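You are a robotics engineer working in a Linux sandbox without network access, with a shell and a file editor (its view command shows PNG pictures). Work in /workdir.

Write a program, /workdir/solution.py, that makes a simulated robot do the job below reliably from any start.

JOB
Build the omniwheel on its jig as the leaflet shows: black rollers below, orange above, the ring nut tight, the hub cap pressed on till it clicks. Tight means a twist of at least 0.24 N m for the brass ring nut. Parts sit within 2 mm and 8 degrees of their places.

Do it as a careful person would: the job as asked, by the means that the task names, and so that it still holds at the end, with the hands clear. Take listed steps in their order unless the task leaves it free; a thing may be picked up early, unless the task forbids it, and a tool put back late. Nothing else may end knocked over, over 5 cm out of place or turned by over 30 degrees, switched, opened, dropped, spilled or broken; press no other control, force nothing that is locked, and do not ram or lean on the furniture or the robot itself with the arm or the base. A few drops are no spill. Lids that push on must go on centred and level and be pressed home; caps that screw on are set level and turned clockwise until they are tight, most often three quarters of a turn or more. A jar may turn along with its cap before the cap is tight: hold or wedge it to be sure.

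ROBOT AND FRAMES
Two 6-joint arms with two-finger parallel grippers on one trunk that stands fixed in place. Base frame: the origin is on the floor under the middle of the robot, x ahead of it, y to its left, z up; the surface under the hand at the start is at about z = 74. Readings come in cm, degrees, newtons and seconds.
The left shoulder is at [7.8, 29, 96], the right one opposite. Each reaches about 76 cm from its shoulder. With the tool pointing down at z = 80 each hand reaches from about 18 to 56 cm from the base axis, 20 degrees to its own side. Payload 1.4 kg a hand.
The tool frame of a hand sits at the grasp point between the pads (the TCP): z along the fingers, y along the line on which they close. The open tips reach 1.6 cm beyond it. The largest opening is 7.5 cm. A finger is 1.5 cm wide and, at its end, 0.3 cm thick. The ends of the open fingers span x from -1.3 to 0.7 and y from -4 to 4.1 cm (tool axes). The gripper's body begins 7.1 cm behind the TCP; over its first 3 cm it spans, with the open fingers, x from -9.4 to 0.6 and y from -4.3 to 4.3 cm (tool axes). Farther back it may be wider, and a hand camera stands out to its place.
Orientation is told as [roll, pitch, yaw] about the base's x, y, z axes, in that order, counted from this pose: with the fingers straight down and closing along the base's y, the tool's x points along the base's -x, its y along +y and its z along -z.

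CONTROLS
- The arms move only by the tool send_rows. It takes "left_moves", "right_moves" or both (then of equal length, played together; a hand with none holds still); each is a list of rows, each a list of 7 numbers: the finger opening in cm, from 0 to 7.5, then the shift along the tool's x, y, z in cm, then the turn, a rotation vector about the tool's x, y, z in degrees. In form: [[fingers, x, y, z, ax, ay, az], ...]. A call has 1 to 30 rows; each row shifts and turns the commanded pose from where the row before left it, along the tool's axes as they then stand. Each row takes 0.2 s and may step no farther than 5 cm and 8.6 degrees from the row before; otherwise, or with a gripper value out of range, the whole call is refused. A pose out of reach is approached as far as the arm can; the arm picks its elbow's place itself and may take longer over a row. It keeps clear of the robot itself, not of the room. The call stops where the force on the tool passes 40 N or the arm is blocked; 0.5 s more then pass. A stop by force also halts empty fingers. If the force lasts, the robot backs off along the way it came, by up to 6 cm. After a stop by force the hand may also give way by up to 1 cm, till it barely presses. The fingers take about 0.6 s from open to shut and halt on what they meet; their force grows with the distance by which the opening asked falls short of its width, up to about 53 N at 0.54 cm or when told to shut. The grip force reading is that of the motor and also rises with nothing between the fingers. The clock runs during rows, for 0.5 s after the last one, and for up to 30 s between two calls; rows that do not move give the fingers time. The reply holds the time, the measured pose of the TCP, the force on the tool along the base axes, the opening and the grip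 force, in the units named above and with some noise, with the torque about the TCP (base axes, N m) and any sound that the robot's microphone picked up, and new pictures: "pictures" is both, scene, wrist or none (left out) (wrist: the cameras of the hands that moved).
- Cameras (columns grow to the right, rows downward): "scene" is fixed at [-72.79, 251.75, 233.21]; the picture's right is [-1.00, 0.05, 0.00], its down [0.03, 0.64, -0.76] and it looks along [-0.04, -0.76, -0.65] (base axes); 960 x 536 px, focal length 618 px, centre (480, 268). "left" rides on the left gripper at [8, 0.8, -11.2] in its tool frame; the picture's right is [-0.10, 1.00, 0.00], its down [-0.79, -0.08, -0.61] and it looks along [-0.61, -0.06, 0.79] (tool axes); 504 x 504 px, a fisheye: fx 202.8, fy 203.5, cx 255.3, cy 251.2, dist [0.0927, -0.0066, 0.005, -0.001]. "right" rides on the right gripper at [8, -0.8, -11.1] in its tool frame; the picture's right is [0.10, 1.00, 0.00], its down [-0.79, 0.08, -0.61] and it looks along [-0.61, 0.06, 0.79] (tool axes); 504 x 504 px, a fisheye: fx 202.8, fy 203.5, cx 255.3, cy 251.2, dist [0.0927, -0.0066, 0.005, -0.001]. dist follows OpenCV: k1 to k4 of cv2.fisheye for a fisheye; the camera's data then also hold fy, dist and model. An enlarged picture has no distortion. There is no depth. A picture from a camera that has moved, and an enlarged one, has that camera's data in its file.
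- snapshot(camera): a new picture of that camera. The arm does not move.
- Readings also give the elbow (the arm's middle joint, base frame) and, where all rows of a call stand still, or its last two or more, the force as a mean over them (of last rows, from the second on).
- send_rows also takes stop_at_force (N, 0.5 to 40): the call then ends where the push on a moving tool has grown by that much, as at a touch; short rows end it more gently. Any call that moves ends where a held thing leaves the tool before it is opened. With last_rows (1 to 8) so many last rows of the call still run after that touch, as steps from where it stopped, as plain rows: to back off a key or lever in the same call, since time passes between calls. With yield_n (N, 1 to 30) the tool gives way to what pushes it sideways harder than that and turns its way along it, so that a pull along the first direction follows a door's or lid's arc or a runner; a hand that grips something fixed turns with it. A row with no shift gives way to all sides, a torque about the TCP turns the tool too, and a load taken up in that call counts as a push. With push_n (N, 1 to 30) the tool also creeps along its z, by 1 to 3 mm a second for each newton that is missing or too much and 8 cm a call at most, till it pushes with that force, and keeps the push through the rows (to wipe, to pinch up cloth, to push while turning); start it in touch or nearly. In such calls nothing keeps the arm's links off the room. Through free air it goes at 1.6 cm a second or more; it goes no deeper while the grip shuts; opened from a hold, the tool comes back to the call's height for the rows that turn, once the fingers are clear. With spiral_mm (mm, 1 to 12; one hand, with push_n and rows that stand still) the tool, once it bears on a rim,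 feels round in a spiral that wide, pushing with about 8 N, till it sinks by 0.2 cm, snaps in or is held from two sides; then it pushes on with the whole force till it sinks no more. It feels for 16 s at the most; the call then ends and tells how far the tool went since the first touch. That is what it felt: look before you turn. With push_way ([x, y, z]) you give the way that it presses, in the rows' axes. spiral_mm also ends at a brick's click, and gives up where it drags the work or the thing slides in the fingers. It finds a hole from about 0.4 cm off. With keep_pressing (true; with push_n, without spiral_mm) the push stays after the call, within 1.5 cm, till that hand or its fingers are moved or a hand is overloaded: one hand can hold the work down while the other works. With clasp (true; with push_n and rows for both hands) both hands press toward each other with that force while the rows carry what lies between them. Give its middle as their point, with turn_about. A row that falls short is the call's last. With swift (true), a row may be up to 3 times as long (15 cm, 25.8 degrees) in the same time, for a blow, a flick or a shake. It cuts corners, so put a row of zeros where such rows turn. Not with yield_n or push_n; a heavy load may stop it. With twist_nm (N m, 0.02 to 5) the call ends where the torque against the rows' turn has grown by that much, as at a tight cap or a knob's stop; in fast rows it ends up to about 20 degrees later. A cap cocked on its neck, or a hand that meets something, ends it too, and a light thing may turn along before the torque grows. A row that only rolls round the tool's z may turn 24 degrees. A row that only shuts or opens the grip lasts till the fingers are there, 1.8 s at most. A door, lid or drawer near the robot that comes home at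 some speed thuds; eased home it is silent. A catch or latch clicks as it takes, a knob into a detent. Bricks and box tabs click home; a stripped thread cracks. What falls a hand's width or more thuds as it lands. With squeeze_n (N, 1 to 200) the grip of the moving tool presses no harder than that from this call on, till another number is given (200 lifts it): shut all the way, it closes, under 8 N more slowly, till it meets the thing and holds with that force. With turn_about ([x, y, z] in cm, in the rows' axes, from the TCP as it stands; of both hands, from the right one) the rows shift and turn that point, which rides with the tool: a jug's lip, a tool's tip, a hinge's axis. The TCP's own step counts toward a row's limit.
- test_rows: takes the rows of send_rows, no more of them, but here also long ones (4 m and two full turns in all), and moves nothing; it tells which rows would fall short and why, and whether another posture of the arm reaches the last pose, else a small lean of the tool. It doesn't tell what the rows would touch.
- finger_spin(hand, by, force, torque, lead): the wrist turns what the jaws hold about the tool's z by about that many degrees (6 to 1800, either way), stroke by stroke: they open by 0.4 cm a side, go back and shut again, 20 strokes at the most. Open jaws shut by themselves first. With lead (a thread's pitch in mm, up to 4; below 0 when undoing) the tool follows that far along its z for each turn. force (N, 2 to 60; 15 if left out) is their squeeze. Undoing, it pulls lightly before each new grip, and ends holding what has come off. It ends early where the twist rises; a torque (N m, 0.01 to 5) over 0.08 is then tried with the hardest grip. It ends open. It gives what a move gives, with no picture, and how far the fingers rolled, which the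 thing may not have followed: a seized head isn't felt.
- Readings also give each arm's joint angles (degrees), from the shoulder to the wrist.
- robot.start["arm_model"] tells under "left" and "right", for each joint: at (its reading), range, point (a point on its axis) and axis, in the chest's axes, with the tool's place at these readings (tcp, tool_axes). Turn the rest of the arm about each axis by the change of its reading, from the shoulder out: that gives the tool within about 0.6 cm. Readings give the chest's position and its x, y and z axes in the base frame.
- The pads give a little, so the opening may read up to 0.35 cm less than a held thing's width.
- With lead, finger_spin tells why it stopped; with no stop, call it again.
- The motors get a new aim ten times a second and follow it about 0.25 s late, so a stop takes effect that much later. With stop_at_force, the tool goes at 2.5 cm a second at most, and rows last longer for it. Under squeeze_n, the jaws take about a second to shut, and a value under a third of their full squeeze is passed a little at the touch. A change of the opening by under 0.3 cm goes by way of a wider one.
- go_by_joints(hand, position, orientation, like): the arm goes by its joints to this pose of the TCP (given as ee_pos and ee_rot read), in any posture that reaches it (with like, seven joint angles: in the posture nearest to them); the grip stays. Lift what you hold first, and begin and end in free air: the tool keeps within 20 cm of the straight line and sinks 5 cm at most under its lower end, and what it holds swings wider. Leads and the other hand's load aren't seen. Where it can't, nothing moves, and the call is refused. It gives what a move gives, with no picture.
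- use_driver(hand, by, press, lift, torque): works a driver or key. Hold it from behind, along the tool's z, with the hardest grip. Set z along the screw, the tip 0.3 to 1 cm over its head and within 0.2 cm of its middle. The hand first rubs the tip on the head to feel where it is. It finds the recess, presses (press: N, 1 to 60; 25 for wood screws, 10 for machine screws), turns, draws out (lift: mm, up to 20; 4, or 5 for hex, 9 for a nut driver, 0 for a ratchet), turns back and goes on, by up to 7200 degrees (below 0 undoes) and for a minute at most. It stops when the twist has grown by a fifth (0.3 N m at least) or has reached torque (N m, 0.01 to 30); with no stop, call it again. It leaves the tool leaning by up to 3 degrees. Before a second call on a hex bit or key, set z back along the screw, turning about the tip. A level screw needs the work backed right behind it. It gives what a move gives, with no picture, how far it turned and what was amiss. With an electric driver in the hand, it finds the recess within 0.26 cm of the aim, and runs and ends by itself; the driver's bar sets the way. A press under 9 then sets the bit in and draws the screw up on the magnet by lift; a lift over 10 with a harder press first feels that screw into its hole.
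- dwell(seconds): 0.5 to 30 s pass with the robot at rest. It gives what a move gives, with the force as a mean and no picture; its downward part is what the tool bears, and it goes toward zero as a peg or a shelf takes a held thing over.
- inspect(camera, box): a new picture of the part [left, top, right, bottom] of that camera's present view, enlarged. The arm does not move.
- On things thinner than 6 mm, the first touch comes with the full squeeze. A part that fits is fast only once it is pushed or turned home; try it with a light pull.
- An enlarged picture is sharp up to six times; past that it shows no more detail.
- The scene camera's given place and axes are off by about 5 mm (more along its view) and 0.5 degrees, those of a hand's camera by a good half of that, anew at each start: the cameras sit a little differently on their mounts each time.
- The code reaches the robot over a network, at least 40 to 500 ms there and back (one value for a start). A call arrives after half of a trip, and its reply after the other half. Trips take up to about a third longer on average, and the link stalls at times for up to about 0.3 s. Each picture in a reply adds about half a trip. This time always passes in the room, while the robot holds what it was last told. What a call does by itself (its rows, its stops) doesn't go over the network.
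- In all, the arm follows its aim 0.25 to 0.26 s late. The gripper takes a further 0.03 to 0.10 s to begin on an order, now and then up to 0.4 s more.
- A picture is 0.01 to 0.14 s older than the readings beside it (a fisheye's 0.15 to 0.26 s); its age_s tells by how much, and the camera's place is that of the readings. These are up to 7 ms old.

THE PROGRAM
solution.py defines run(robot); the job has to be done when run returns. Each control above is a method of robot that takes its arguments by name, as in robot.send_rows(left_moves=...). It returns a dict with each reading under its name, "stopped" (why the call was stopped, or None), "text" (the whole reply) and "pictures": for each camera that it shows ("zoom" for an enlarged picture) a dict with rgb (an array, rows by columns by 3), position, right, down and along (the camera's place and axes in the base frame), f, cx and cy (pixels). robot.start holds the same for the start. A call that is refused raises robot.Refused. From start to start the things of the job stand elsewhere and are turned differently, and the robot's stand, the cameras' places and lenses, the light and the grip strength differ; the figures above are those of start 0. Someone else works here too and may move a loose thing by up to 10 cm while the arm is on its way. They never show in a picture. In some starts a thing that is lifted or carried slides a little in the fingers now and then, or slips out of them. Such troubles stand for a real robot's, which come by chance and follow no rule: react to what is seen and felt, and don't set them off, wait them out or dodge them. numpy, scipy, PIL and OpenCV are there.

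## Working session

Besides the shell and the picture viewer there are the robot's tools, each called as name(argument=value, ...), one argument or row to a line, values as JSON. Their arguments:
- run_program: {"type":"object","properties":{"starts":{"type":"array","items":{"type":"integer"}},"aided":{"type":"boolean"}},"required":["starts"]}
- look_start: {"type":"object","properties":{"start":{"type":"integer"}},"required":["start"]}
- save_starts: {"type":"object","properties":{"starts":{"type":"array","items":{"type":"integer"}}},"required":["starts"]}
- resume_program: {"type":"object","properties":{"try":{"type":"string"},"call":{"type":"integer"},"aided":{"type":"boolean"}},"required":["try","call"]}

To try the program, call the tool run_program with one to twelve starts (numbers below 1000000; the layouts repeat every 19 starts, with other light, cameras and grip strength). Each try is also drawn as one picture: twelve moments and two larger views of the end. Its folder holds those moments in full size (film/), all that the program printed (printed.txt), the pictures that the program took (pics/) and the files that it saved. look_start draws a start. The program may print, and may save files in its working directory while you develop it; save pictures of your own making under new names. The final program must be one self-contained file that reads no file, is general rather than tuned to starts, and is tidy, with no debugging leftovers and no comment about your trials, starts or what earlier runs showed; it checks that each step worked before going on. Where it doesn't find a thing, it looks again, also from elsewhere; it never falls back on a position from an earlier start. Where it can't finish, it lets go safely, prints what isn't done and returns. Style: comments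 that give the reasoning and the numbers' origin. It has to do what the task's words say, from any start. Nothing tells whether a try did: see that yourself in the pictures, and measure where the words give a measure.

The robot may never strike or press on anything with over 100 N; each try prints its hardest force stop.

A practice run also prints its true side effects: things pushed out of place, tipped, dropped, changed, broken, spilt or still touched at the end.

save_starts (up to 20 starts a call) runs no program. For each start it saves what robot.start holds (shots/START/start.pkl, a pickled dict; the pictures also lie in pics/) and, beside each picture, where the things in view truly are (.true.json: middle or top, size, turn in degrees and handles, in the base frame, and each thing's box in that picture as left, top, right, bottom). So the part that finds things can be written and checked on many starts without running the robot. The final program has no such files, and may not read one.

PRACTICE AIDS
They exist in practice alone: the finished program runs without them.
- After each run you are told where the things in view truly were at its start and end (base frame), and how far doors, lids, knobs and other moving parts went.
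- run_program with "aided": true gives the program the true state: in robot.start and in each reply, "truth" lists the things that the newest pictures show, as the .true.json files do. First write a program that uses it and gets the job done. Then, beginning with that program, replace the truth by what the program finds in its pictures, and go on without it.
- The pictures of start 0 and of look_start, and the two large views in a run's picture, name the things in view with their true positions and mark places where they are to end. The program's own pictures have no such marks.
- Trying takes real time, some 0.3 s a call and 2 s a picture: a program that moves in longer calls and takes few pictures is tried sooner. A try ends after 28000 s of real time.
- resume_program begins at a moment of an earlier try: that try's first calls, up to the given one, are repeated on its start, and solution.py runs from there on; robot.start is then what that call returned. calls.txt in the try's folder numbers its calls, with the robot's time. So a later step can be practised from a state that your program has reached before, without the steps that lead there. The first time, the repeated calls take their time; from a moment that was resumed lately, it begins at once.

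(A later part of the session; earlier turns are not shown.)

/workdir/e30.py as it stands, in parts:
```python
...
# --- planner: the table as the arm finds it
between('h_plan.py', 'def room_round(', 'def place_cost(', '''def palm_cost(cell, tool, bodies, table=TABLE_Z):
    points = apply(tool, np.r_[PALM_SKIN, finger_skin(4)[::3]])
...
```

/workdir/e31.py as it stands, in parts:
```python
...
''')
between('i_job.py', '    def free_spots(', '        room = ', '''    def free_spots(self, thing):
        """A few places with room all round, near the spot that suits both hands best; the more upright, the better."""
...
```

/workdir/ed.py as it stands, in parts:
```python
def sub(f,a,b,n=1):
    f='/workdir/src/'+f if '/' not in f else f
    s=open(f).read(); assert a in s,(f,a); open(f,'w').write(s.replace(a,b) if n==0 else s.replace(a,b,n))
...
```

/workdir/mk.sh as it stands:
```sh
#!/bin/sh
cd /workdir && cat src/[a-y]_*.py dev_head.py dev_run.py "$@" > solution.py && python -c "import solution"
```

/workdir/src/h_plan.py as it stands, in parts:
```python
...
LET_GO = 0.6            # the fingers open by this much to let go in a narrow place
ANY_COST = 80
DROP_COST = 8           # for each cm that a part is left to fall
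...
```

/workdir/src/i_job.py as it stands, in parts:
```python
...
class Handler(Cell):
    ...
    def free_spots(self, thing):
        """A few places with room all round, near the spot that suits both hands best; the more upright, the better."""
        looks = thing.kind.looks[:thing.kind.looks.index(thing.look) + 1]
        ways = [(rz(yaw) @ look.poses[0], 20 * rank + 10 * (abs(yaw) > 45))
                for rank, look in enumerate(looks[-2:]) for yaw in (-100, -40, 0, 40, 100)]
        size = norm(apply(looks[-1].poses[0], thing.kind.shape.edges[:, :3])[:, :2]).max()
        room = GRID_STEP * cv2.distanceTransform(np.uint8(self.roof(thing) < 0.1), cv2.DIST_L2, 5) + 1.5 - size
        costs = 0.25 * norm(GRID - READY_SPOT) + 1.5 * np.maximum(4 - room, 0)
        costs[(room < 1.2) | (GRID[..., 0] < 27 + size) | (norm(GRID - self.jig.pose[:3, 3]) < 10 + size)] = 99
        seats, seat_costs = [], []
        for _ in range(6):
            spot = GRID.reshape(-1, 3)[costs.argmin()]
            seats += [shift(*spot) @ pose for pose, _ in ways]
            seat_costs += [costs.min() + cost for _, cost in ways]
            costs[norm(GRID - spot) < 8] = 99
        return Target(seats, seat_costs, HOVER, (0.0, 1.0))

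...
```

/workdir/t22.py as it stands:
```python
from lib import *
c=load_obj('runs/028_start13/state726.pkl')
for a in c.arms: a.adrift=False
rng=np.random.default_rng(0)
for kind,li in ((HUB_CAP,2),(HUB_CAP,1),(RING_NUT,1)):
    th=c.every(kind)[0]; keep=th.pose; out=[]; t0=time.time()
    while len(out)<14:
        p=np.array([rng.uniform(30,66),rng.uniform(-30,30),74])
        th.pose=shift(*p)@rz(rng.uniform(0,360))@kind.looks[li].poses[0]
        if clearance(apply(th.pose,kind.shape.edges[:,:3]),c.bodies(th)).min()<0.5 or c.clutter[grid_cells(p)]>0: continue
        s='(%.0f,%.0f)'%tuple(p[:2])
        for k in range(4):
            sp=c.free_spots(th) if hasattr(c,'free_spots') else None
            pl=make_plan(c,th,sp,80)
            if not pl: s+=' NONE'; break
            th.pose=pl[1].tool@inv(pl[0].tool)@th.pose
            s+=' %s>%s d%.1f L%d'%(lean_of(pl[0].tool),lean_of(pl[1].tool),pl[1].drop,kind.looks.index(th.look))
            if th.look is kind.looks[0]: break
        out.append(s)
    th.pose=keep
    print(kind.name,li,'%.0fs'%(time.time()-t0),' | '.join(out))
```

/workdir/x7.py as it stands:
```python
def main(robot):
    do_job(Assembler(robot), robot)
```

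```bash
cd /workdir && cat src/g_cell.py
```

```text
# ---------------------------------------------------------------- the work cell: getting about and finding things

def tool_turn(heading, pitch, lean=0.0, spin=0.0):
    """The tool pointing down, then tipped forward by pitch along the heading and sideways by lean."""
    return rz(heading) @ ry(-pitch) @ rx(lean) @ rz(spin) @ DOWN


def heading_to(arm, point):
    return np.degrees(np.arctan2(point[1] - arm.base[1], point[0] - arm.base[0]))


def with_camera_at(arm, eye, turn):
    return shift(*eye) @ turn @ shift(*-arm.mount[:3, 3])


def looking_at(arm, point, distance, pitch, lean=0.0):
    """A tool pose whose camera has the point at this distance, in the part of its view clear of the fingers."""
    turn = tool_turn(heading_to(arm, point), pitch, lean)
    return with_camera_at(arm, point - distance * (turn @ ry(-10))[:3, 2], turn)


def raised(pose, height):
    return shift(z=height) @ pose


def placed(poses, points):
    """The points as each of the poses carries them."""
    return points @ np.swapaxes(poses[..., :3, :3], -1, -2) + poses[..., None, :3, 3]


def grid_cells(points):
    cells = np.round((points[..., :2] - GRID[0, 0, :2]) / GRID_STEP).astype(int)
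    return tuple(np.moveaxis(np.clip(cells, 0, np.array(GRID.shape[:2]) - 1), -1, 0))


# Camera x, y, z, pitch and heading for the left hand; the right one mirrors them.
SURVEY = [(34, 14, 104, 22, -25), (27, 12, 102, 5, -35), (30, 34, 104, 8, 10), (46, 36, 98, 36, 8), (44, 16, 98, 38, -18)]
HEADROOM = 1.2
GOOD_SUPPORT = 0.42     # right fits have 0.6 to 0.8, wrong ones 0.3 at most
# Standard deviations of a pose, along and about x, y, z.
UNTRAINED_ARM = np.array([2, 2, 2, 5, 5, 10])
TRAINED_ARM = np.array([0.15, 0.15, 0.12, 0.4, 0.4, 0.4])
ON_THE_TABLE = np.array([1, 1, 0.12, 0.5, 0.5, 10])
ON_SOMETHING = np.array([1, 1, 0.8, 10, 10, 10])


def coloured(arm, views, kind, pose, others):
    """The share of this kind's colour where the pictures would show it at this pose."""
    pixels = np.concatenate([colour_masks(view, arm.mat)[kind.colour][own_pixels(view, kind.shape, pose, others)] for view in views])
    return pixels.sum() / max(pixels.size, 30)


class Thing:
    def __init__(self, kind, fit):
        self.kind, self.pose, self.covariance = kind, fit.pose, fit.covariance
        self.seat = None        # the number of its seat, once it is fitted
        self.setbacks, self.tried_grips, self.laid_ready, self.doubted = 0, [], False, False

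    @property
    def body(self):
        return self.kind.shape, self.pose

    @property
    def middle(self):
        return apply(self.pose, self.kind.shape.middle)

    @property
    def look(self):
        ups = (self.pose @ self.kind.turns)[:, 2, :3]
        return max(self.kind.looks, key=lambda look: (ups @ look.poses[0, 2, :3]).max())

    @property
    def place(self):
        """The point on which it stands."""
        return self.middle - apply(rz(yaw_of(self.pose @ inv(self.look.poses[0]))) @ self.look.poses[0], self.kind.shape.middle)

    @property
    def table_height(self):
        """Far out, the arm finds the table up to 4 mm higher than it is."""
        return np.clip(self.place[2], TABLE_Z, TABLE_Z + 0.4)


class Cell:
    """The two arms and what is known of the table. One arm works at a time; the other waits at its side."""

    def __init__(self, robot):
        self.arms = [Arm(robot, "left"), Arm(robot, "right")]
        self.working = None
        self.things = []
        self.held, self.in_hand, self.grip = None, None, None
        self.clutter = np.full(GRID.shape[:2], 10.0)    # heights of everything that has no model

    @property
    def jig(self):
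        return self.things[0]

    def every(self, kind):
        return [thing for thing in self.things if thing.kind is kind]

    def wheel(self):
        return [thing for thing in self.things if thing.seat is not None]

    def loose(self):
        return [thing for thing in self.things if thing.kind.grips and thing.seat is None]

    def bodies(self, *left_out):
        return [thing.body for thing in self.things if thing is not self.held and thing not in left_out]

    def nearer_arm(self, point):
        return min(self.arms, key=lambda arm: norm(point - arm.base) - 4 * (arm is self.working))

    # ---- getting about

    def roof(self, *left_out):
        """The height over the table above which the hand is free, with 1.5 cm to spare at the sides."""
        heights = self.clutter.copy()
        for shape, pose in self.bodies(*left_out):
            points = apply(pose, shape.edges[:, :3])
            np.maximum.at(heights, grid_cells(points), points[:, 2] - TABLE_Z)
        return cv2.dilate(heights, cv2.getStructuringElement(cv2.MORPH_ELLIPSE, (7, 7)))

    def lift_needed(self, arm, tools):
        skin = [finger_skin(arm.gap), finger_skin(max(arm.opening, arm.gap)), PALM_SKIN]
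        if self.held:
            skin.append(apply(self.in_hand, self.held.kind.shape.edges[::5, :3]))
        points = placed(np.asarray(tools), np.vstack(skin))
        return np.maximum((self.roof()[grid_cells(points)] + TABLE_Z + HEADROOM - points[..., 2]).max(-1), 0)

    def _route(self, arm, goal, descent, detour):
        """Straight up till the hand is free, across by the joints, and straight down."""
        start = arm.pose
        rise, fall = np.maximum(self.lift_needed(arm, [start, goal]), [0, descent]) + detour
        first, last = arm.joints_for(raised(start, rise)), arm.joints_for(raised(goal, fall))
        way = [arm.true_frames(joints)[-1] for joints in np.linspace(first, last, int(np.abs(last - first).max() / 2) + 2)]
        lifts = np.pad(self.lift_needed(arm, way), 1)
        lifts = np.minimum(np.maximum.accumulate(lifts)[2:], np.maximum.accumulate(lifts[::-1])[:1:-1])
        legs = [[arm.joints_for(raised(tool, lift)) for tool, lift in zip(way, lifts)] + [last]]
        if rise > 0:
            legs.insert(0, arm.line(start, raised(start, rise)))
        if fall > 0:
            legs.append(arm.line(raised(goal, fall), goal))
        return legs

    def check_held(self, arm):
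        if self.held and arm.gap < self.grip.width - 0.6:
            raise Slipped()

    def move(self, arm, goal, descent=0.0):
        """Where something unseen stops the arm, it tries again higher up."""
        for detour in (0, 4, 8):
            reply = arm.follow(*self._route(arm, goal, descent, detour), stride=2.2 if self.held else 4)
            self.check_held(arm)
            if not reply["stopped"]:
                if arm.adrift:
                    arm.anchor()
                return
        raise Unfinished("the %s arm's way is blocked" % arm.name)

    def park(self, arm):
        self.move(arm, shift(22, 42 * arm.side, 98) @ tool_turn(35 * arm.side, 10))

    def travel(self, arm, goal, descent=0.0):
        if arm is not self.working:
            self.park(self.arms[arm is self.arms[0]])
            self.working = arm
            arm.anchor()
        self.move(arm, goal, descent)

    # ---- looking

    def viewpoint(self, arm, point, distance, lean=0.0):
        """A pose within reach and clear of everything, from which the point is seen near and from well above."""
        choices = [(distance + more, pitch) for more in range(0, 25, 3) for pitch in range(-30, 66, 5)]
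        tools = np.array([looking_at(arm, point, *choice, lean) for choice in choices])
        cramped = np.maximum(5 - arm.room(arm.joints_for(tools)).min(1), 0)
        costs = [far + 0.3 * abs(pitch - 15) for far, pitch in choices] + 20 * (cramped + self.lift_needed(arm, tools))
        tool = tools[np.argmin(costs)]
        return raised(tool, self.lift_needed(arm, tool))

    def look(self, arm, point, radius, within, lean=None):
        """An enlarged picture of this ball. The hand moves only if it has to, or if a lean is asked for."""
        if lean is not None or not arm.sees(point, radius, within):
            self.travel(arm, self.viewpoint(arm, point, min(0.8 * within, 28), lean or 0))
        return arm.zoom((point, radius))

    def fit_look(self, view, shape, look, place, others):
        fit = best_fit(view, shape, shift(*place) @ look.poses, ON_SOMETHING, 2.2, others)
        # One picture tells little of the distance; it is exact once the thing is known to lie on the table.
        level = rz(yaw_of(fit.pose @ inv(look.poses[0]))) @ look.poses[0]
        middle = apply(level, shape.middle)
        there = view.on_plane(view.pixels(apply(fit.pose, shape.middle)), TABLE_Z + middle[2])
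        level = shift(*(there - middle)) @ level
        if clearance(apply(level, shape.edges[:, :3]), others).min() > -0.1:
            on_table = fit_pose(view, shape, level, ON_THE_TABLE, others)
            if on_table.support > 0.8 * fit.support:
                return on_table
        return fit

    def measure(self, view, kind, place, others):
        """The best fit of a thing of this kind, however it lies, within about 2 cm of the place."""
        fits = {look: self.fit_look(view, kind.shape, look, place, others) for look in kind.looks}
        return fits[max(fits, key=lambda look: fits[look].support - look.rarity)]

    def refine(self, arm, view, thing):
        """Brings the thing's pose up to date from a new picture. False if it is no longer there."""
        kind, others = thing.kind, self.bodies(thing)
        fit = fit_pose(view, kind.shape, thing.pose, thing.covariance + np.diag(TRAINED_ARM ** 2), others, 0.3)
        if fit.support < GOOD_SUPPORT + 0.1:
            fresh = self.measure(view, kind, thing.place, others)
            if fresh.support > fit.support + 0.03:
                fit = fresh
        # The few edges of a small part may fit by chance, so its colour has to show too.
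        there = fit.support > GOOD_SUPPORT - 0.04 and (kind.shape.radius > 3 or coloured(arm, [view], kind, fit.pose, others) > 0.35)
        if there:
            thing.pose, thing.covariance = fit.pose, fit.covariance
        return there

    # ---- the jig as the arms' common landmark

    def find_jig(self, arm, glance):
        """The first sight of the jig. Its pose, set level on the table, defines the frame in which both arms work."""
        look = FIXED_JIG.looks[0]
        for place in likely_places([glance], FIXED_JIG.colour, look)[:3]:
            view = arm.zoom((place + [0, 0, 1], 10))
            eye = view.pose[:3, 3]
            poses = np.concatenate([shift(*(eye + (place - eye) * stretch)) @ look.poses for stretch in (1, 0.93, 1.07)])
            fit = best_of(fit_pose(view, JIG, start, UNTRAINED_ARM, reach=0.45) for start in slide_search(view, JIG, poses, 3))
            if fit.support > GOOD_SUPPORT:
                if not self.things:
                    level = shift(*fit.pose[:2, 3], TABLE_Z) @ rz(wrapped(yaw_of(fit.pose), 180))
                    self.things.append(Thing(FIXED_JIG, Fit(level, np.zeros((6, 6)))))
                known = self.jig.pose
                arm.learn(fit.pose @ rz(180 * (fit.pose[:3, 0] @ known[:3, 0] < 0)), known)
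                return

    def sight_jig(self, arm):
        jig = self.jig
        if arm.sees(jig.middle, 5, 55, clear=0.6):
            view = arm.zoom((jig.middle, 9))
            fit = best_fit(view, JIG, jig.pose[None], 0.3 * UNTRAINED_ARM, 1.5, self.bodies(jig))
            if fit.support > GOOD_SUPPORT:
                arm.learn(fit.pose, jig.pose)

    # ---- finding the parts

    def glance_round(self, arm):
        taken = []
        for x, y, z, pitch, heading in SURVEY:
            self.travel(arm, with_camera_at(arm, (x, arm.side * y, z), tool_turn(arm.side * heading, pitch)))
            glance = arm.glance()
            taken.append((glance, arm.joints, arm.play))
            if arm.sightings:
                self.sight_jig(arm)
            else:
                self.find_jig(arm, glance)
        if not arm.sightings:
            raise Unfinished("the %s hand's camera can't find the jig" % arm.name)
        if len(arm.sightings) <= len(SURVEY):
            for lean in (-25, 25):
                self.travel(arm, self.viewpoint(arm, self.jig.middle, 22, lean))
                self.sight_jig(arm)
        for glance, joints, play in taken:
            glance.view.move(arm.true_frames(joints, play)[-1] @ arm.mount @ inv(glance.view.pose))
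        return [glance for glance, _, _ in taken]

    def leads(self, glances, kind, spare):
        """The likeliest looks and places of the missing things of this kind: on the table, or on the wheel."""
        faces = [apply(part.pose, part.kind.shape.edges[:, :3])[:, 2].max() for part in self.wheel() if part.kind.shape in (GREY, WHITE)]
        leads = []
        for look in [look for look in kind.looks if look.spots]:
            # A fallen part's patch of colour is less telling, so there all that is known is left out.
            known = self.bodies() if look.rarity else [thing.body for thing in self.every(kind)]
            places = list(likely_places(glances, kind.colour, look, look.floors, known=known)[:kind.count - len(self.every(kind)) + spare])
            if faces:
                floors = max(faces) - TABLE_Z + np.arange(0, 4.5 if kind.count == 1 else 0.5, 0.85)
                over_wheel = norm(GRID - self.jig.pose[:3, 3]) < DISC_RADIUS
                places += list(likely_places(glances, kind.colour, look, floors, over_wheel, known)[:1])
            leads += [(look, place) for place in places]
        return leads

    def identify(self, glances, kinds, spare=4):
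        """Takes a closer look at the likeliest places for the things that are still missing."""
        leads = {kind: self.leads(glances, kind, spare) for kind in kinds if len(self.every(kind)) < kind.count}
        while any(leads.values()):
            batch = []
            for kind in leads:
                known = self.every(kind)
                fresh = [(look, place) for look, place in leads[kind] if all(norm((place - thing.middle)[:2]) > 1.4 for thing in known)]
                missing = kind.count - len(known)
                batch += [(kind, *lead) for lead in fresh[:missing]]
                leads[kind] = fresh[missing:] if missing else []
            side = self.working.side
            for kind, look, place in sorted(batch, key=lambda lead: lead[2][1] * side < 0):
                arm = self.arms[int(place[1] < 0)]
                view = self.look(arm, place + apply(look.poses[0], kind.shape.middle), kind.shape.radius + 2, 42)
                fit = self.measure(view, kind, place, self.bodies())
                new = all(norm(fit.pose[:3, 3] - thing.pose[:3, 3]) > 1.4 for thing in self.every(kind))
                if new and fit.support > GOOD_SUPPORT and coloured(arm, [view], kind, fit.pose, self.bodies()) > 0.45:
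                    self.things.append(Thing(kind, fit))

    def carve_clutter(self, glances):
        """A place is free where any picture shows the mat, or a known thing, through it."""
        free = np.zeros((len(LEVELS), *GRID.shape[:2]), bool)
        for glance in glances:
            known = (glance.masks["green"] | outlines_of(glance.view, self.bodies())) & glance.sight
            free |= [from_above(glance.view, [known], level)[0] > 0.9 for level in LEVELS]
        free[:, GRID_X < 24] = True     # the mat ends there, in front of the robot
        self.clutter = np.r_[0, LEVELS[1:], 15][np.cumprod(~free, axis=0).sum(0)]

    def survey(self):
        glances = []
        for arm in sorted(self.arms, key=lambda arm: arm is not self.working):
            for x in (21, 27, 33) if arm.mount is arm.told_mount else ():
                arm.opening = WIDEST
                self.travel(arm, shift(x, 22 * arm.side, 88) @ tool_turn(0, -22))
                if arm.find_mount():
                    break
            glances += self.glance_round(arm)
        self.identify(glances, SEARCH_ORDER)
        self.carve_clutter(glances)

    def search_near(self, kind, point):
        """Looks for a thing that was last seen at this point."""
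        arm, glances = self.nearer_arm(point), []
        for lean in (-20, 20):
            self.travel(arm, self.viewpoint(arm, point, 30, lean))
            glances.append(arm.glance())
        self.identify(glances, [kind], spare=2)
```

```bash
cd /workdir && cat ed.py | head -30; python - <<'E'
from ed import *
sub('i_job.py','20 * rank + 10','45 * rank + 10')
sub('h_plan.py','ANY_COST = 80','ANY_COST = 98')
E
./mk.sh x7.py && python t22.py
```

```text
def sub(f,a,b,n=1):
    f='/workdir/src/'+f if '/' not in f else f
    s=open(f).read(); assert a in s,(f,a); open(f,'w').write(s.replace(a,b) if n==0 else s.replace(a,b,n))
def between(f,a,b,new):
    f='/workdir/src/'+f if '/' not in f else f
    s=open(f).read(); i=s.index(a); j=s.index(b,i+1) if b else len(s); open(f,'w').write(s[:i]+new+s[j:])
hub cap 2 13s (31,19) p50/r-0>p-40/r-0 d0.6 L1 p50/r-0>p-40/r0 d0.7 L0 | (64,19) p50/r0>p-40/r-0 d0.6 L1 p50/r0>p-40/r0 d0.7 L0 | (61,-28) p50/r-0>p-40/r-0 d0.6 L1 p50/r0>p-40/r0 d0.7 L0 | (36,22) p50/r0>p-40/r-0 d0.6 L1 p50/r0>p-40/r0 d0.7 L0 | (34,10) p50/r0>p-40/r-0 d0.6 L1 p50/r0>p-40/r0 d0.7 L0 | (65,11) p50/r-0>p-40/r-0 d0.6 L1 p50/r0>p-40/r0 d0.7 L0 | (56,2) p50/r0>p-40/r-0 d0.6 L1 p50/r0>p-40/r0 d0.7 L0 | (62,-16) p50/r-0>p-40/r-0 d0.6 L1 p50/r-0>p-40/r0 d0.7 L0 | (33,20) p50/r-0>p-40/r-0 d0.6 L1 p50/r-0>p-40/r0 d0.7 L0 | (39,23) p50/r-0>p-40/r-0 d0.6 L1 p50/r0>p-40/r0 d0.7 L0 | (42,-21) p50/r0>p-40/r-0 d0.6 L1 p50/r-0>p-40/r0 d0.7 L0 | (59,-16) p50/r0>p-40/r-0 d0.6 L1 p50/r-0>p-40/r0 d0.7 L0 | (45,-18) p50/r-0>p-40/r-0 d0.6 L1 p50/r0>p-40/r0 d0.7 L0 | (37,27) p50/r0>p-40/r-0 d0.6 L1 p50/r-0>p-40/r0 d0.7 L0
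hub cap 1 24s (34,8) p50/r0>p-40/r0 d0.7 L0 | (64,-2) NONE | (48,2) p-0/r10>p-0/r0 d0.0 L1 p50/r-0>p-40/r0 d0.7 L0 | (64,-23) NONE | (63,28) p25/r0>p25/r0 d0.0 L1 p50/r0>p-40/r0 d0.7 L0 | (61,29) p25/r0>p25/r0 d0.0 L1 p50/r0>p-40/r0 d0.7 L0 | (35,28) p50/r0>p-40/r0 d0.7 L0 | (60,-1) p50/r0>p-40/r0 d0.7 L0 | (59,25) p-0/r-10>p-0/r0 d0.0 L1 p50/r0>p-40/r0 d0.7 L0 | (31,14) p-37/r-0>p-37/r-0 d0.1 L1 p50/r0>p-40/r0 d0.7 L0 | (31,13) p50/r0>p-40/r0 d0.7 L0 | (57,1) NONE | (32,20) p50/r0>p-40/r0 d0.7 L0 | (62,-16) p50/r0>p-40/r0 d0.7 L0
ring nut 1 11s (40,5) p25/r10>p25/r10 d0.0 L1 p50/r0>p-40/r0 d1.0 L0 | (59,4) p46/r-20>p-40/r0 d1.0 L0 | (45,19) p0/r-10>p-0/r20 d0.0 L1 p50/r0>p-40/r0 d1.0 L0 | (65,-8) p38/r0>p37/r10 d0.0 L1 p50/r0>p-40/r0 d1.0 L0 | (60,-5) p-0/r20>p-0/r0 d0.0 L1 p50/r0>p-40/r0 d1.0 L0 | (30,-8) p50/r0>p-40/r0 d1.0 L0 | (64,-22) p-37/r-0>p-37/r-0 d0.0 L1 p50/r0>p-40/r0 d1.0 L0 | (32,-7) p-0/r10>p0/r-20 d0.0 L1 p50/r-0>p-40/r0 d1.0 L0 | (62,1) NONE | (66,-11) p49/r-10>p-40/r0 d1.0 L0 | (62,19) p-0/r10>p-0/r0 d0.0 L1 p50/r-0>p-40/r0 d1.0 L0 | (65,26) p46/r20>p-40/r0 d1.0 L0 | (61,-15) p49/r-10>p-40/r0 d1.0 L0 | (51,-18) p-0/r0>p0/r-20 d0.0 L1 p50/r-0>p-40/r0 d1.0 L0
```

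```bash
cd /workdir && cp -r src old/src_032 && cat x7.py dev_run.py sm.py && cat dev_head.py
```

```text
def main(robot):
    do_job(Assembler(robot), robot)
def run(robot):
    global NOTES
    NOTES = open('notes.txt', 'w')
    robot = Spy(robot)
    try: main(robot)
    except Exception: print(traceback.format_exc()[-250:]); traceback.print_exc(file=NOTES)
    note('END real %.0f wait %.0f' % (time.time() - robot.t0, robot.wait))
    dump()
import sys,re
# short story of a run
for run in sys.argv[1:]:
    out=[]; n=0
    for l in open('/workdir/runs/%s/notes.txt'%run):
        m=re.match(r'\[(\d+) (\d+)\] (.*)',l)
        if not m:
            if 'Error' in l or 'Unfinished:' in l: out.append(l.strip()[:150])
            continue
        k,t,s=m.groups()
        if s.startswith('PLAN'):
            w=s.split(); n=0
            out.append('|%s %s-'%(k,w[1]) if 'NONE' in s else '|%s %s %s'%(k,w[1],re.sub(r'.*\] (.)\w+ w (\S+) open \S+ drop (\S+) (\S+) (\S+) seat.*',r'\1 w\2 d\3 \5',s)))
        elif s.startswith('  lowered'): n+=1+(s[-1]!='0')*10
        elif s.startswith('INSTALLED'): out.append('ok%d'%n)
        elif s.startswith('NOT SEATED'): out.append('NOTSEATED%d'%n)
        elif s.startswith('REACH'): out.append('|%s DRAW'%k)
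        elif s.startswith(' refine') and 'False' in s: out.append('%s GONE'%k)
        elif s.startswith('!') or s.startswith('END'): out.append('[%s %s] '%(k,t)+s[:90])
        elif 'STOPPED' in s: out.append('%s STOP(%s)'%(k,s.strip()[8:48]))
    print(run,' '.join(out),'\n')


# ================================================================ development only
import pickle, time, traceback, sys, os
np.set_printoptions(precision=2, suppress=True, linewidth=200)
LOG = []; BUDGET = 1400
NOTES = open('notes.txt', 'w') if os.getcwd() != '/workdir' else sys.stdout
SPY = None
class Spy:
    def __init__(s, robot):
        global SPY
        s.r = robot; s.start = robot.start; s.Refused = robot.Refused; s.n = 0; s.clock = 0; s.wait = 0; SPY = s; s.t0 = time.time(); s.pic = 0
    def __getattr__(s, name):
        def call(**kw):
            if s.n >= BUDGET: raise RuntimeError('call budget used up')
            t = time.time(); r = getattr(s.r, name)(**kw); s.wait += time.time() - t; s.n += 1; s.clock = r.get('clock', s.clock)
            LOG.append(('call', s.n, name, kw, {k: v for k, v in r.items() if k != 'pictures'}))
            if r.get('stopped'): note('   STOPPED', r['stopped'])
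            if 'out of reach' in r['text']: note('!short')
            for k in r:
                if 'sound' in k or 'hear' in k: note('   SOUND', k, r[k])
            return r
        return call
def note(*a):
    print('[%d %.0f]' % (SPY.n, SPY.clock) if SPY else '', *[round(float(x), 2) if isinstance(x, (float, np.floating)) else x for x in a], file=NOTES, flush=True)
def dump():
    pickle.dump(LOG, open('log.pkl', 'wb'))
def _named(): return {k: v for k, v in globals().items() if isinstance(v, (Kind, Shape))}
def save_obj(obj, name):
    ids = {id(v): k for k, v in _named().items()}
    class P(pickle.Pickler):
        def persistent_id(s, o):
            if isinstance(o, Spy): return 'SPY'
            if isinstance(o, type) and globals().get(o.__name__) is o: return o.__name__
            return ids.get(id(o))
    with open(name, 'wb') as f: P(f).dump(obj)
def load_obj(name):
    class U(pickle.Unpickler):
        def persistent_load(s, k): return globals()[k]
    return U(open(name, 'rb')).load()
def _view_state(v):
    d = {k: x for k, x in v.__dict__.items() if k not in ('smooth', 'slope_x', 'slope_y')}; d['rgb'] = cv2.imencode('.png', v.rgb)[1]; return d
def _view_restore(v, d):
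    View.__init__(v, dict(rgb=cv2.imdecode(d['rgb'], 1), f=d['focal'][0], fy=d['focal'][1], cx=d['centre'][0] + .5, cy=d['centre'][1] + .5, dist=d['fisheye']), d['pose'], d['hand'])
View.__getstate__ = _view_state; View.__setstate__ = _view_restore
def _arm_state(a):
    d = dict(a.__dict__); d['lens'] = {k: v for k, v in a.lens.items() if k != 'rgb'}; return d
def _arm_restore(a, d): a.__dict__.update(d); a.lens['rgb'] = np.zeros((504, 504, 3), np.uint8)
Arm.__getstate__ = _arm_state; Arm.__setstate__ = _arm_restore
def drawn(view, items, others=(), text=''):
    im = view.rgb.copy()
    for k, (sh, T) in enumerate(items):
        e = visible_edges(view, sh, T, [b for j, b in enumerate(items) if j != k] + list(others), most=900)
        for u in view.pixels(apply(T, e[:, :3])): cv2.circle(im, (int(u[0] * 16), int(u[1] * 16)), 10, [(255, 255, 0), (255, 0, 255), (0, 255, 255), (255, 0, 0)][k % 4], -1, cv2.LINE_AA, 4)
    im = np.ascontiguousarray(im[::-1, ::-1]); cv2.putText(im, text, (5, 30), 0, 0.55, (255, 255, 255), 1, cv2.LINE_AA); return im
def shot(tag, view, items, others=(), text=''):
    cv2.imwrite('o%03d_%s.jpg' % (view.n, tag.replace(' ', '_')), drawn(view, items, others, text)[..., ::-1])
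FITS = []
_fit_pose = fit_pose
def fit_pose(*a, **k):
    f = _fit_pose(*a, **k); FITS.append(f); del FITS[:-20]; return f
def wrap(cls, name):
    def deco(fn):
        old = getattr(cls, name); setattr(cls, name, lambda *a, **k: fn(old, *a, **k))
    return deco
@wrap(Arm, 'learn')
def _(old, arm, seen, true, *a):
    before = arm.pose; old(arm, seen, true, *a)
    note('  learn', arm.name, len(arm.sightings), 'miss', difference(true, seen), 'left', difference(true, arm.pose @ inv(before) @ seen), 'd4', arm.errors[9])
@wrap(Arm, 'find_mount')
def _(old, arm):
    r = old(arm); note('mount', arm.name, r, max(f.support for f in FITS[-3:]), difference(arm.told_mount, arm.mount)); return r
@wrap(Cell, 'measure')
def _(old, c, view, kind, place, others):
    b = old(c, view, kind, place, others)
    note(' measure', kind.name, c.working.name, place, b.pose[:3, 3], 'tilt', tilt_of(b.pose), 'sup', b.support, 'col', coloured(c.working, [view], kind, b.pose, others))
    if SPY:
        shot('measure', view, [(kind.shape, b.pose)], others, '%s %.2f' % (kind.name, b.support))
        save_obj((c.working.mat, view, kind, 0, place, others, b), 'm%03d.pkl' % SPY.n)
    return b
@wrap(Cell, 'refine')
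def _(old, c, arm, view, thing):
    was = thing.pose; cov = thing.covariance; del FITS[:]; r = old(c, arm, view, thing); s = max(f.support for f in FITS)
    note(' refine', thing.kind.name, arm.name, r, 'sup', s, 'moved', difference(was, thing.pose), 'at', thing.pose[:3, 3])
    if SPY:
        shot('refine', view, [thing.body], c.bodies(thing), '%s %.2f %s' % (thing.kind.name, s, r))
        save_obj((arm.mat, view, thing.kind, was, cov, c.bodies(thing), thing.pose), 'r%03d.pkl' % SPY.n)
    return r
@wrap(Cell, 'carve_clutter')
def _(old, c, glances):
    old(c, glances)
    if SPY: save_obj([g.view for g in glances], 'glances%03d.pkl' % SPY.n)
def lean_of(T): return 'p%.0f/r%.0f' % (np.degrees(np.arcsin(-T[2, 0])), np.degrees(np.arcsin(T[2, 1])))
_make_plan = make_plan
def make_plan(c, thing, target, *a, **k):
    t = time.time(); r = _make_plan(c, thing, target, *a, **k); p, q = r or (None, None)
    if SPY:
        note('PLAN', thing.kind.name, thing.pose[:3, 3], *(['NONE'] if not p else [p.arm.name, 'w', p.grip.width, 'open', p.opening, 'drop', q.drop, lean_of(p.tool), lean_of(q.tool), 'seat', q.seat, target.seats[q.seat][:3, 3] - c.things[0].pose[:3, 3]]), '%.1fs' % (time.time() - t))
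        save_obj((c, thing, target), 'plan%03d.pkl' % SPY.n)
    return r
@wrap(Arm, 'glide')
def _(old, arm, goal, *a, **k):
    d = difference(arm.pose, goal); q0 = arm.joints; r = old(arm, goal, *a, **k); e = difference(goal, arm.pose)
    LOG.append(('glide', SPY.n if SPY else 0, arm.side, q0, arm.joints_for(goal), arm.joints, arm.burden, d, e, k))
    note('    glide', d[:3], 'err', e[:3], 'rot', norm(e[3:]), 'F', arm.force, 'Tz', arm.torque[2]); return r
@wrap(Assembler, 'height_in_seat')
def _(old, c, arm, seat):
    r = old(c, arm, seat); note('  HEIGHT', r); return r
@wrap(Assembler, 'line_up')
def _(old, c, arm, seat, **k):
    r = old(c, arm, seat, **k)
    if r is None: note('!lineup none')
    else:
        S = c.seats_of(c.held.kind)[seat]; d = difference(r[0] @ c.in_hand, arm.pose @ c.in_hand)
        note('  LINE at', d[:3] @ S[:3, :3], d[3:] @ S[:3, :3], 'drop', r[1])
    return r
@wrap(Assembler, 'lower')
def _(old, c, arm, goal, drop):
    n = SPY.n; r = old(c, arm, goal, drop); note('  lowered', r, arm.pose[2, 3] - goal[2, 3], 'wiggles', SPY.n - n - sum(l[0] == 'glide' and l[1] > n for l in LOG)); return r
@wrap(Assembler, 'sits')
def _(old, c, arm, views, part):
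    r = old(c, arm, views, part); b = best_of(FITS[-3:])
    note('  sits' if r else '!doubt', part.kind.name, part.seat, FITS[-4].support, b.support, difference(np.eye(4), inv(part.pose) @ b.pose))
    if not r and SPY: save_obj((c, arm, views, part), 'sits%03d.pkl' % SPY.n)
    return r
@wrap(Assembler, 'work_on')
def _(old, c, kind):
    save_obj(c, 'state%03d.pkl' % SPY.n)
    try: old(c, kind)
    except Slipped: note('!SLIPPED', c.working.pose[:3, 3], c.working.gap); raise
    finally: dump()
    save_obj(c, 'state%03d.pkl' % SPY.n)
@wrap(Arm, 'set_fingers')
def _(old, arm, opening, **k):
    r = old(arm, opening, **k); note('   fingers', opening, '->', arm.gap, r[arm.name + '_gripper_force']); return r
@wrap(Assembler, 'pick_up')
def _(old, c, thing, pick):
    r = old(c, thing, pick)
    if not r: note('!nopick')
    return r
@wrap(Assembler, 'survey')
def _(old, c):
    old(c); note('!survey lacks', *[k.name for k in SEARCH_ORDER if len(c.every(k)) < k.count])
@wrap(Assembler, 'sight_held')
def _(old, c, view, tool):
    was = c.in_hand; del FITS[:]; r = old(c, view, tool); note('  held', r, 'sup', max(f.support for f in FITS), 'off', difference(was, c.in_hand), 'gap', c.working.gap)
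    if SPY: shot('work', view, [t.body for t in [c.jig] + c.wheel()] + [(c.held.kind.shape, tool @ c.in_hand)])
    return r
@wrap(Assembler, 'sight_work')
def _(old, c, view, doubtful=None):
    if SPY: save_obj((c, view, doubtful), 'h%03d_%d.pkl' % (SPY.n, view.n) if view.n != SPY.n else 'h%03d.pkl' % SPY.n)
    del FITS[:]; r = old(c, view, doubtful); P = raised(c.jig.pose, 4)
    note('  work', r is not None, 'sup', np.array([f.support for f in FITS]), 'off', r is not None and difference(P, r @ P))
    if SPY: shot('work', view, [t.body for t in [c.jig] + c.wheel()])
    return r
@wrap(View, '__init__')
def _(old, v, *a):
    old(v, *a); v.n = SPY.n if SPY else 0
@wrap(Assembler, 'insert')
def _(old, c, arm, place):
    if SPY: save_obj((c, arm, place), 'inst%03d.pkl' % SPY.n)
    r = old(c, arm, place)
    if not r: note('!NOT INSERTED')
    return r
@wrap(Assembler, 'finish_off')
def _(old, c, thing, seat):
    if SPY: save_obj((c, thing, seat), 'fin%03d.pkl' % SPY.n)
    old(c, thing, seat); note('INSTALLED' if thing.seat is not None else 'NOT SEATED', thing.kind.name)
@wrap(Assembler, 'sight_nut')
def _(old, c, arm, nut):
    r = old(c, arm, nut); note('NUT', r[1], best_of(FITS[-2:]).support, tilt_of(nut.pose)); return r
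@wrap(Arm, 'follow')
def _(old, arm, *legs, **k):
    r = old(arm, *legs, **k)
    if k.get('press'): note('    push', k['press'], 'F', arm.force, 'T', arm.torque, 'yaw', yaw_of(arm.pose @ rz(90)), 'lag', difference(arm.aim, arm.told_pose), 'z', arm.pose[2, 3], 'gap', arm.gap)
    return r
_widest_stroke = widest_stroke
def widest_stroke(c, nut):
    r = _widest_stroke(c, nut); note('!stroke', r[0].name, 180 - tilt_of(r[1].tool), r[2] - r[3]); return r
_reach_over = reach_over
def reach_over(c, thing):
    r = _reach_over(c, thing); note('REACH', thing.kind.name, thing.middle, 'axis', wrapped(yaw_of(thing.pose) - heading_to(c.nearer_arm(thing.middle), thing.middle), 180), r and (r[0].name, 180 - tilt_of(r[1]), r[2])); return r
def resumed(robot, path):
    o = load_obj('/workdir/runs/' + path); c = o[0] if isinstance(o, tuple) else o
    c.__class__ = Assembler; robot.n = int(''.join(filter(str.isdigit, path.split('/')[-1])))
    return o
```

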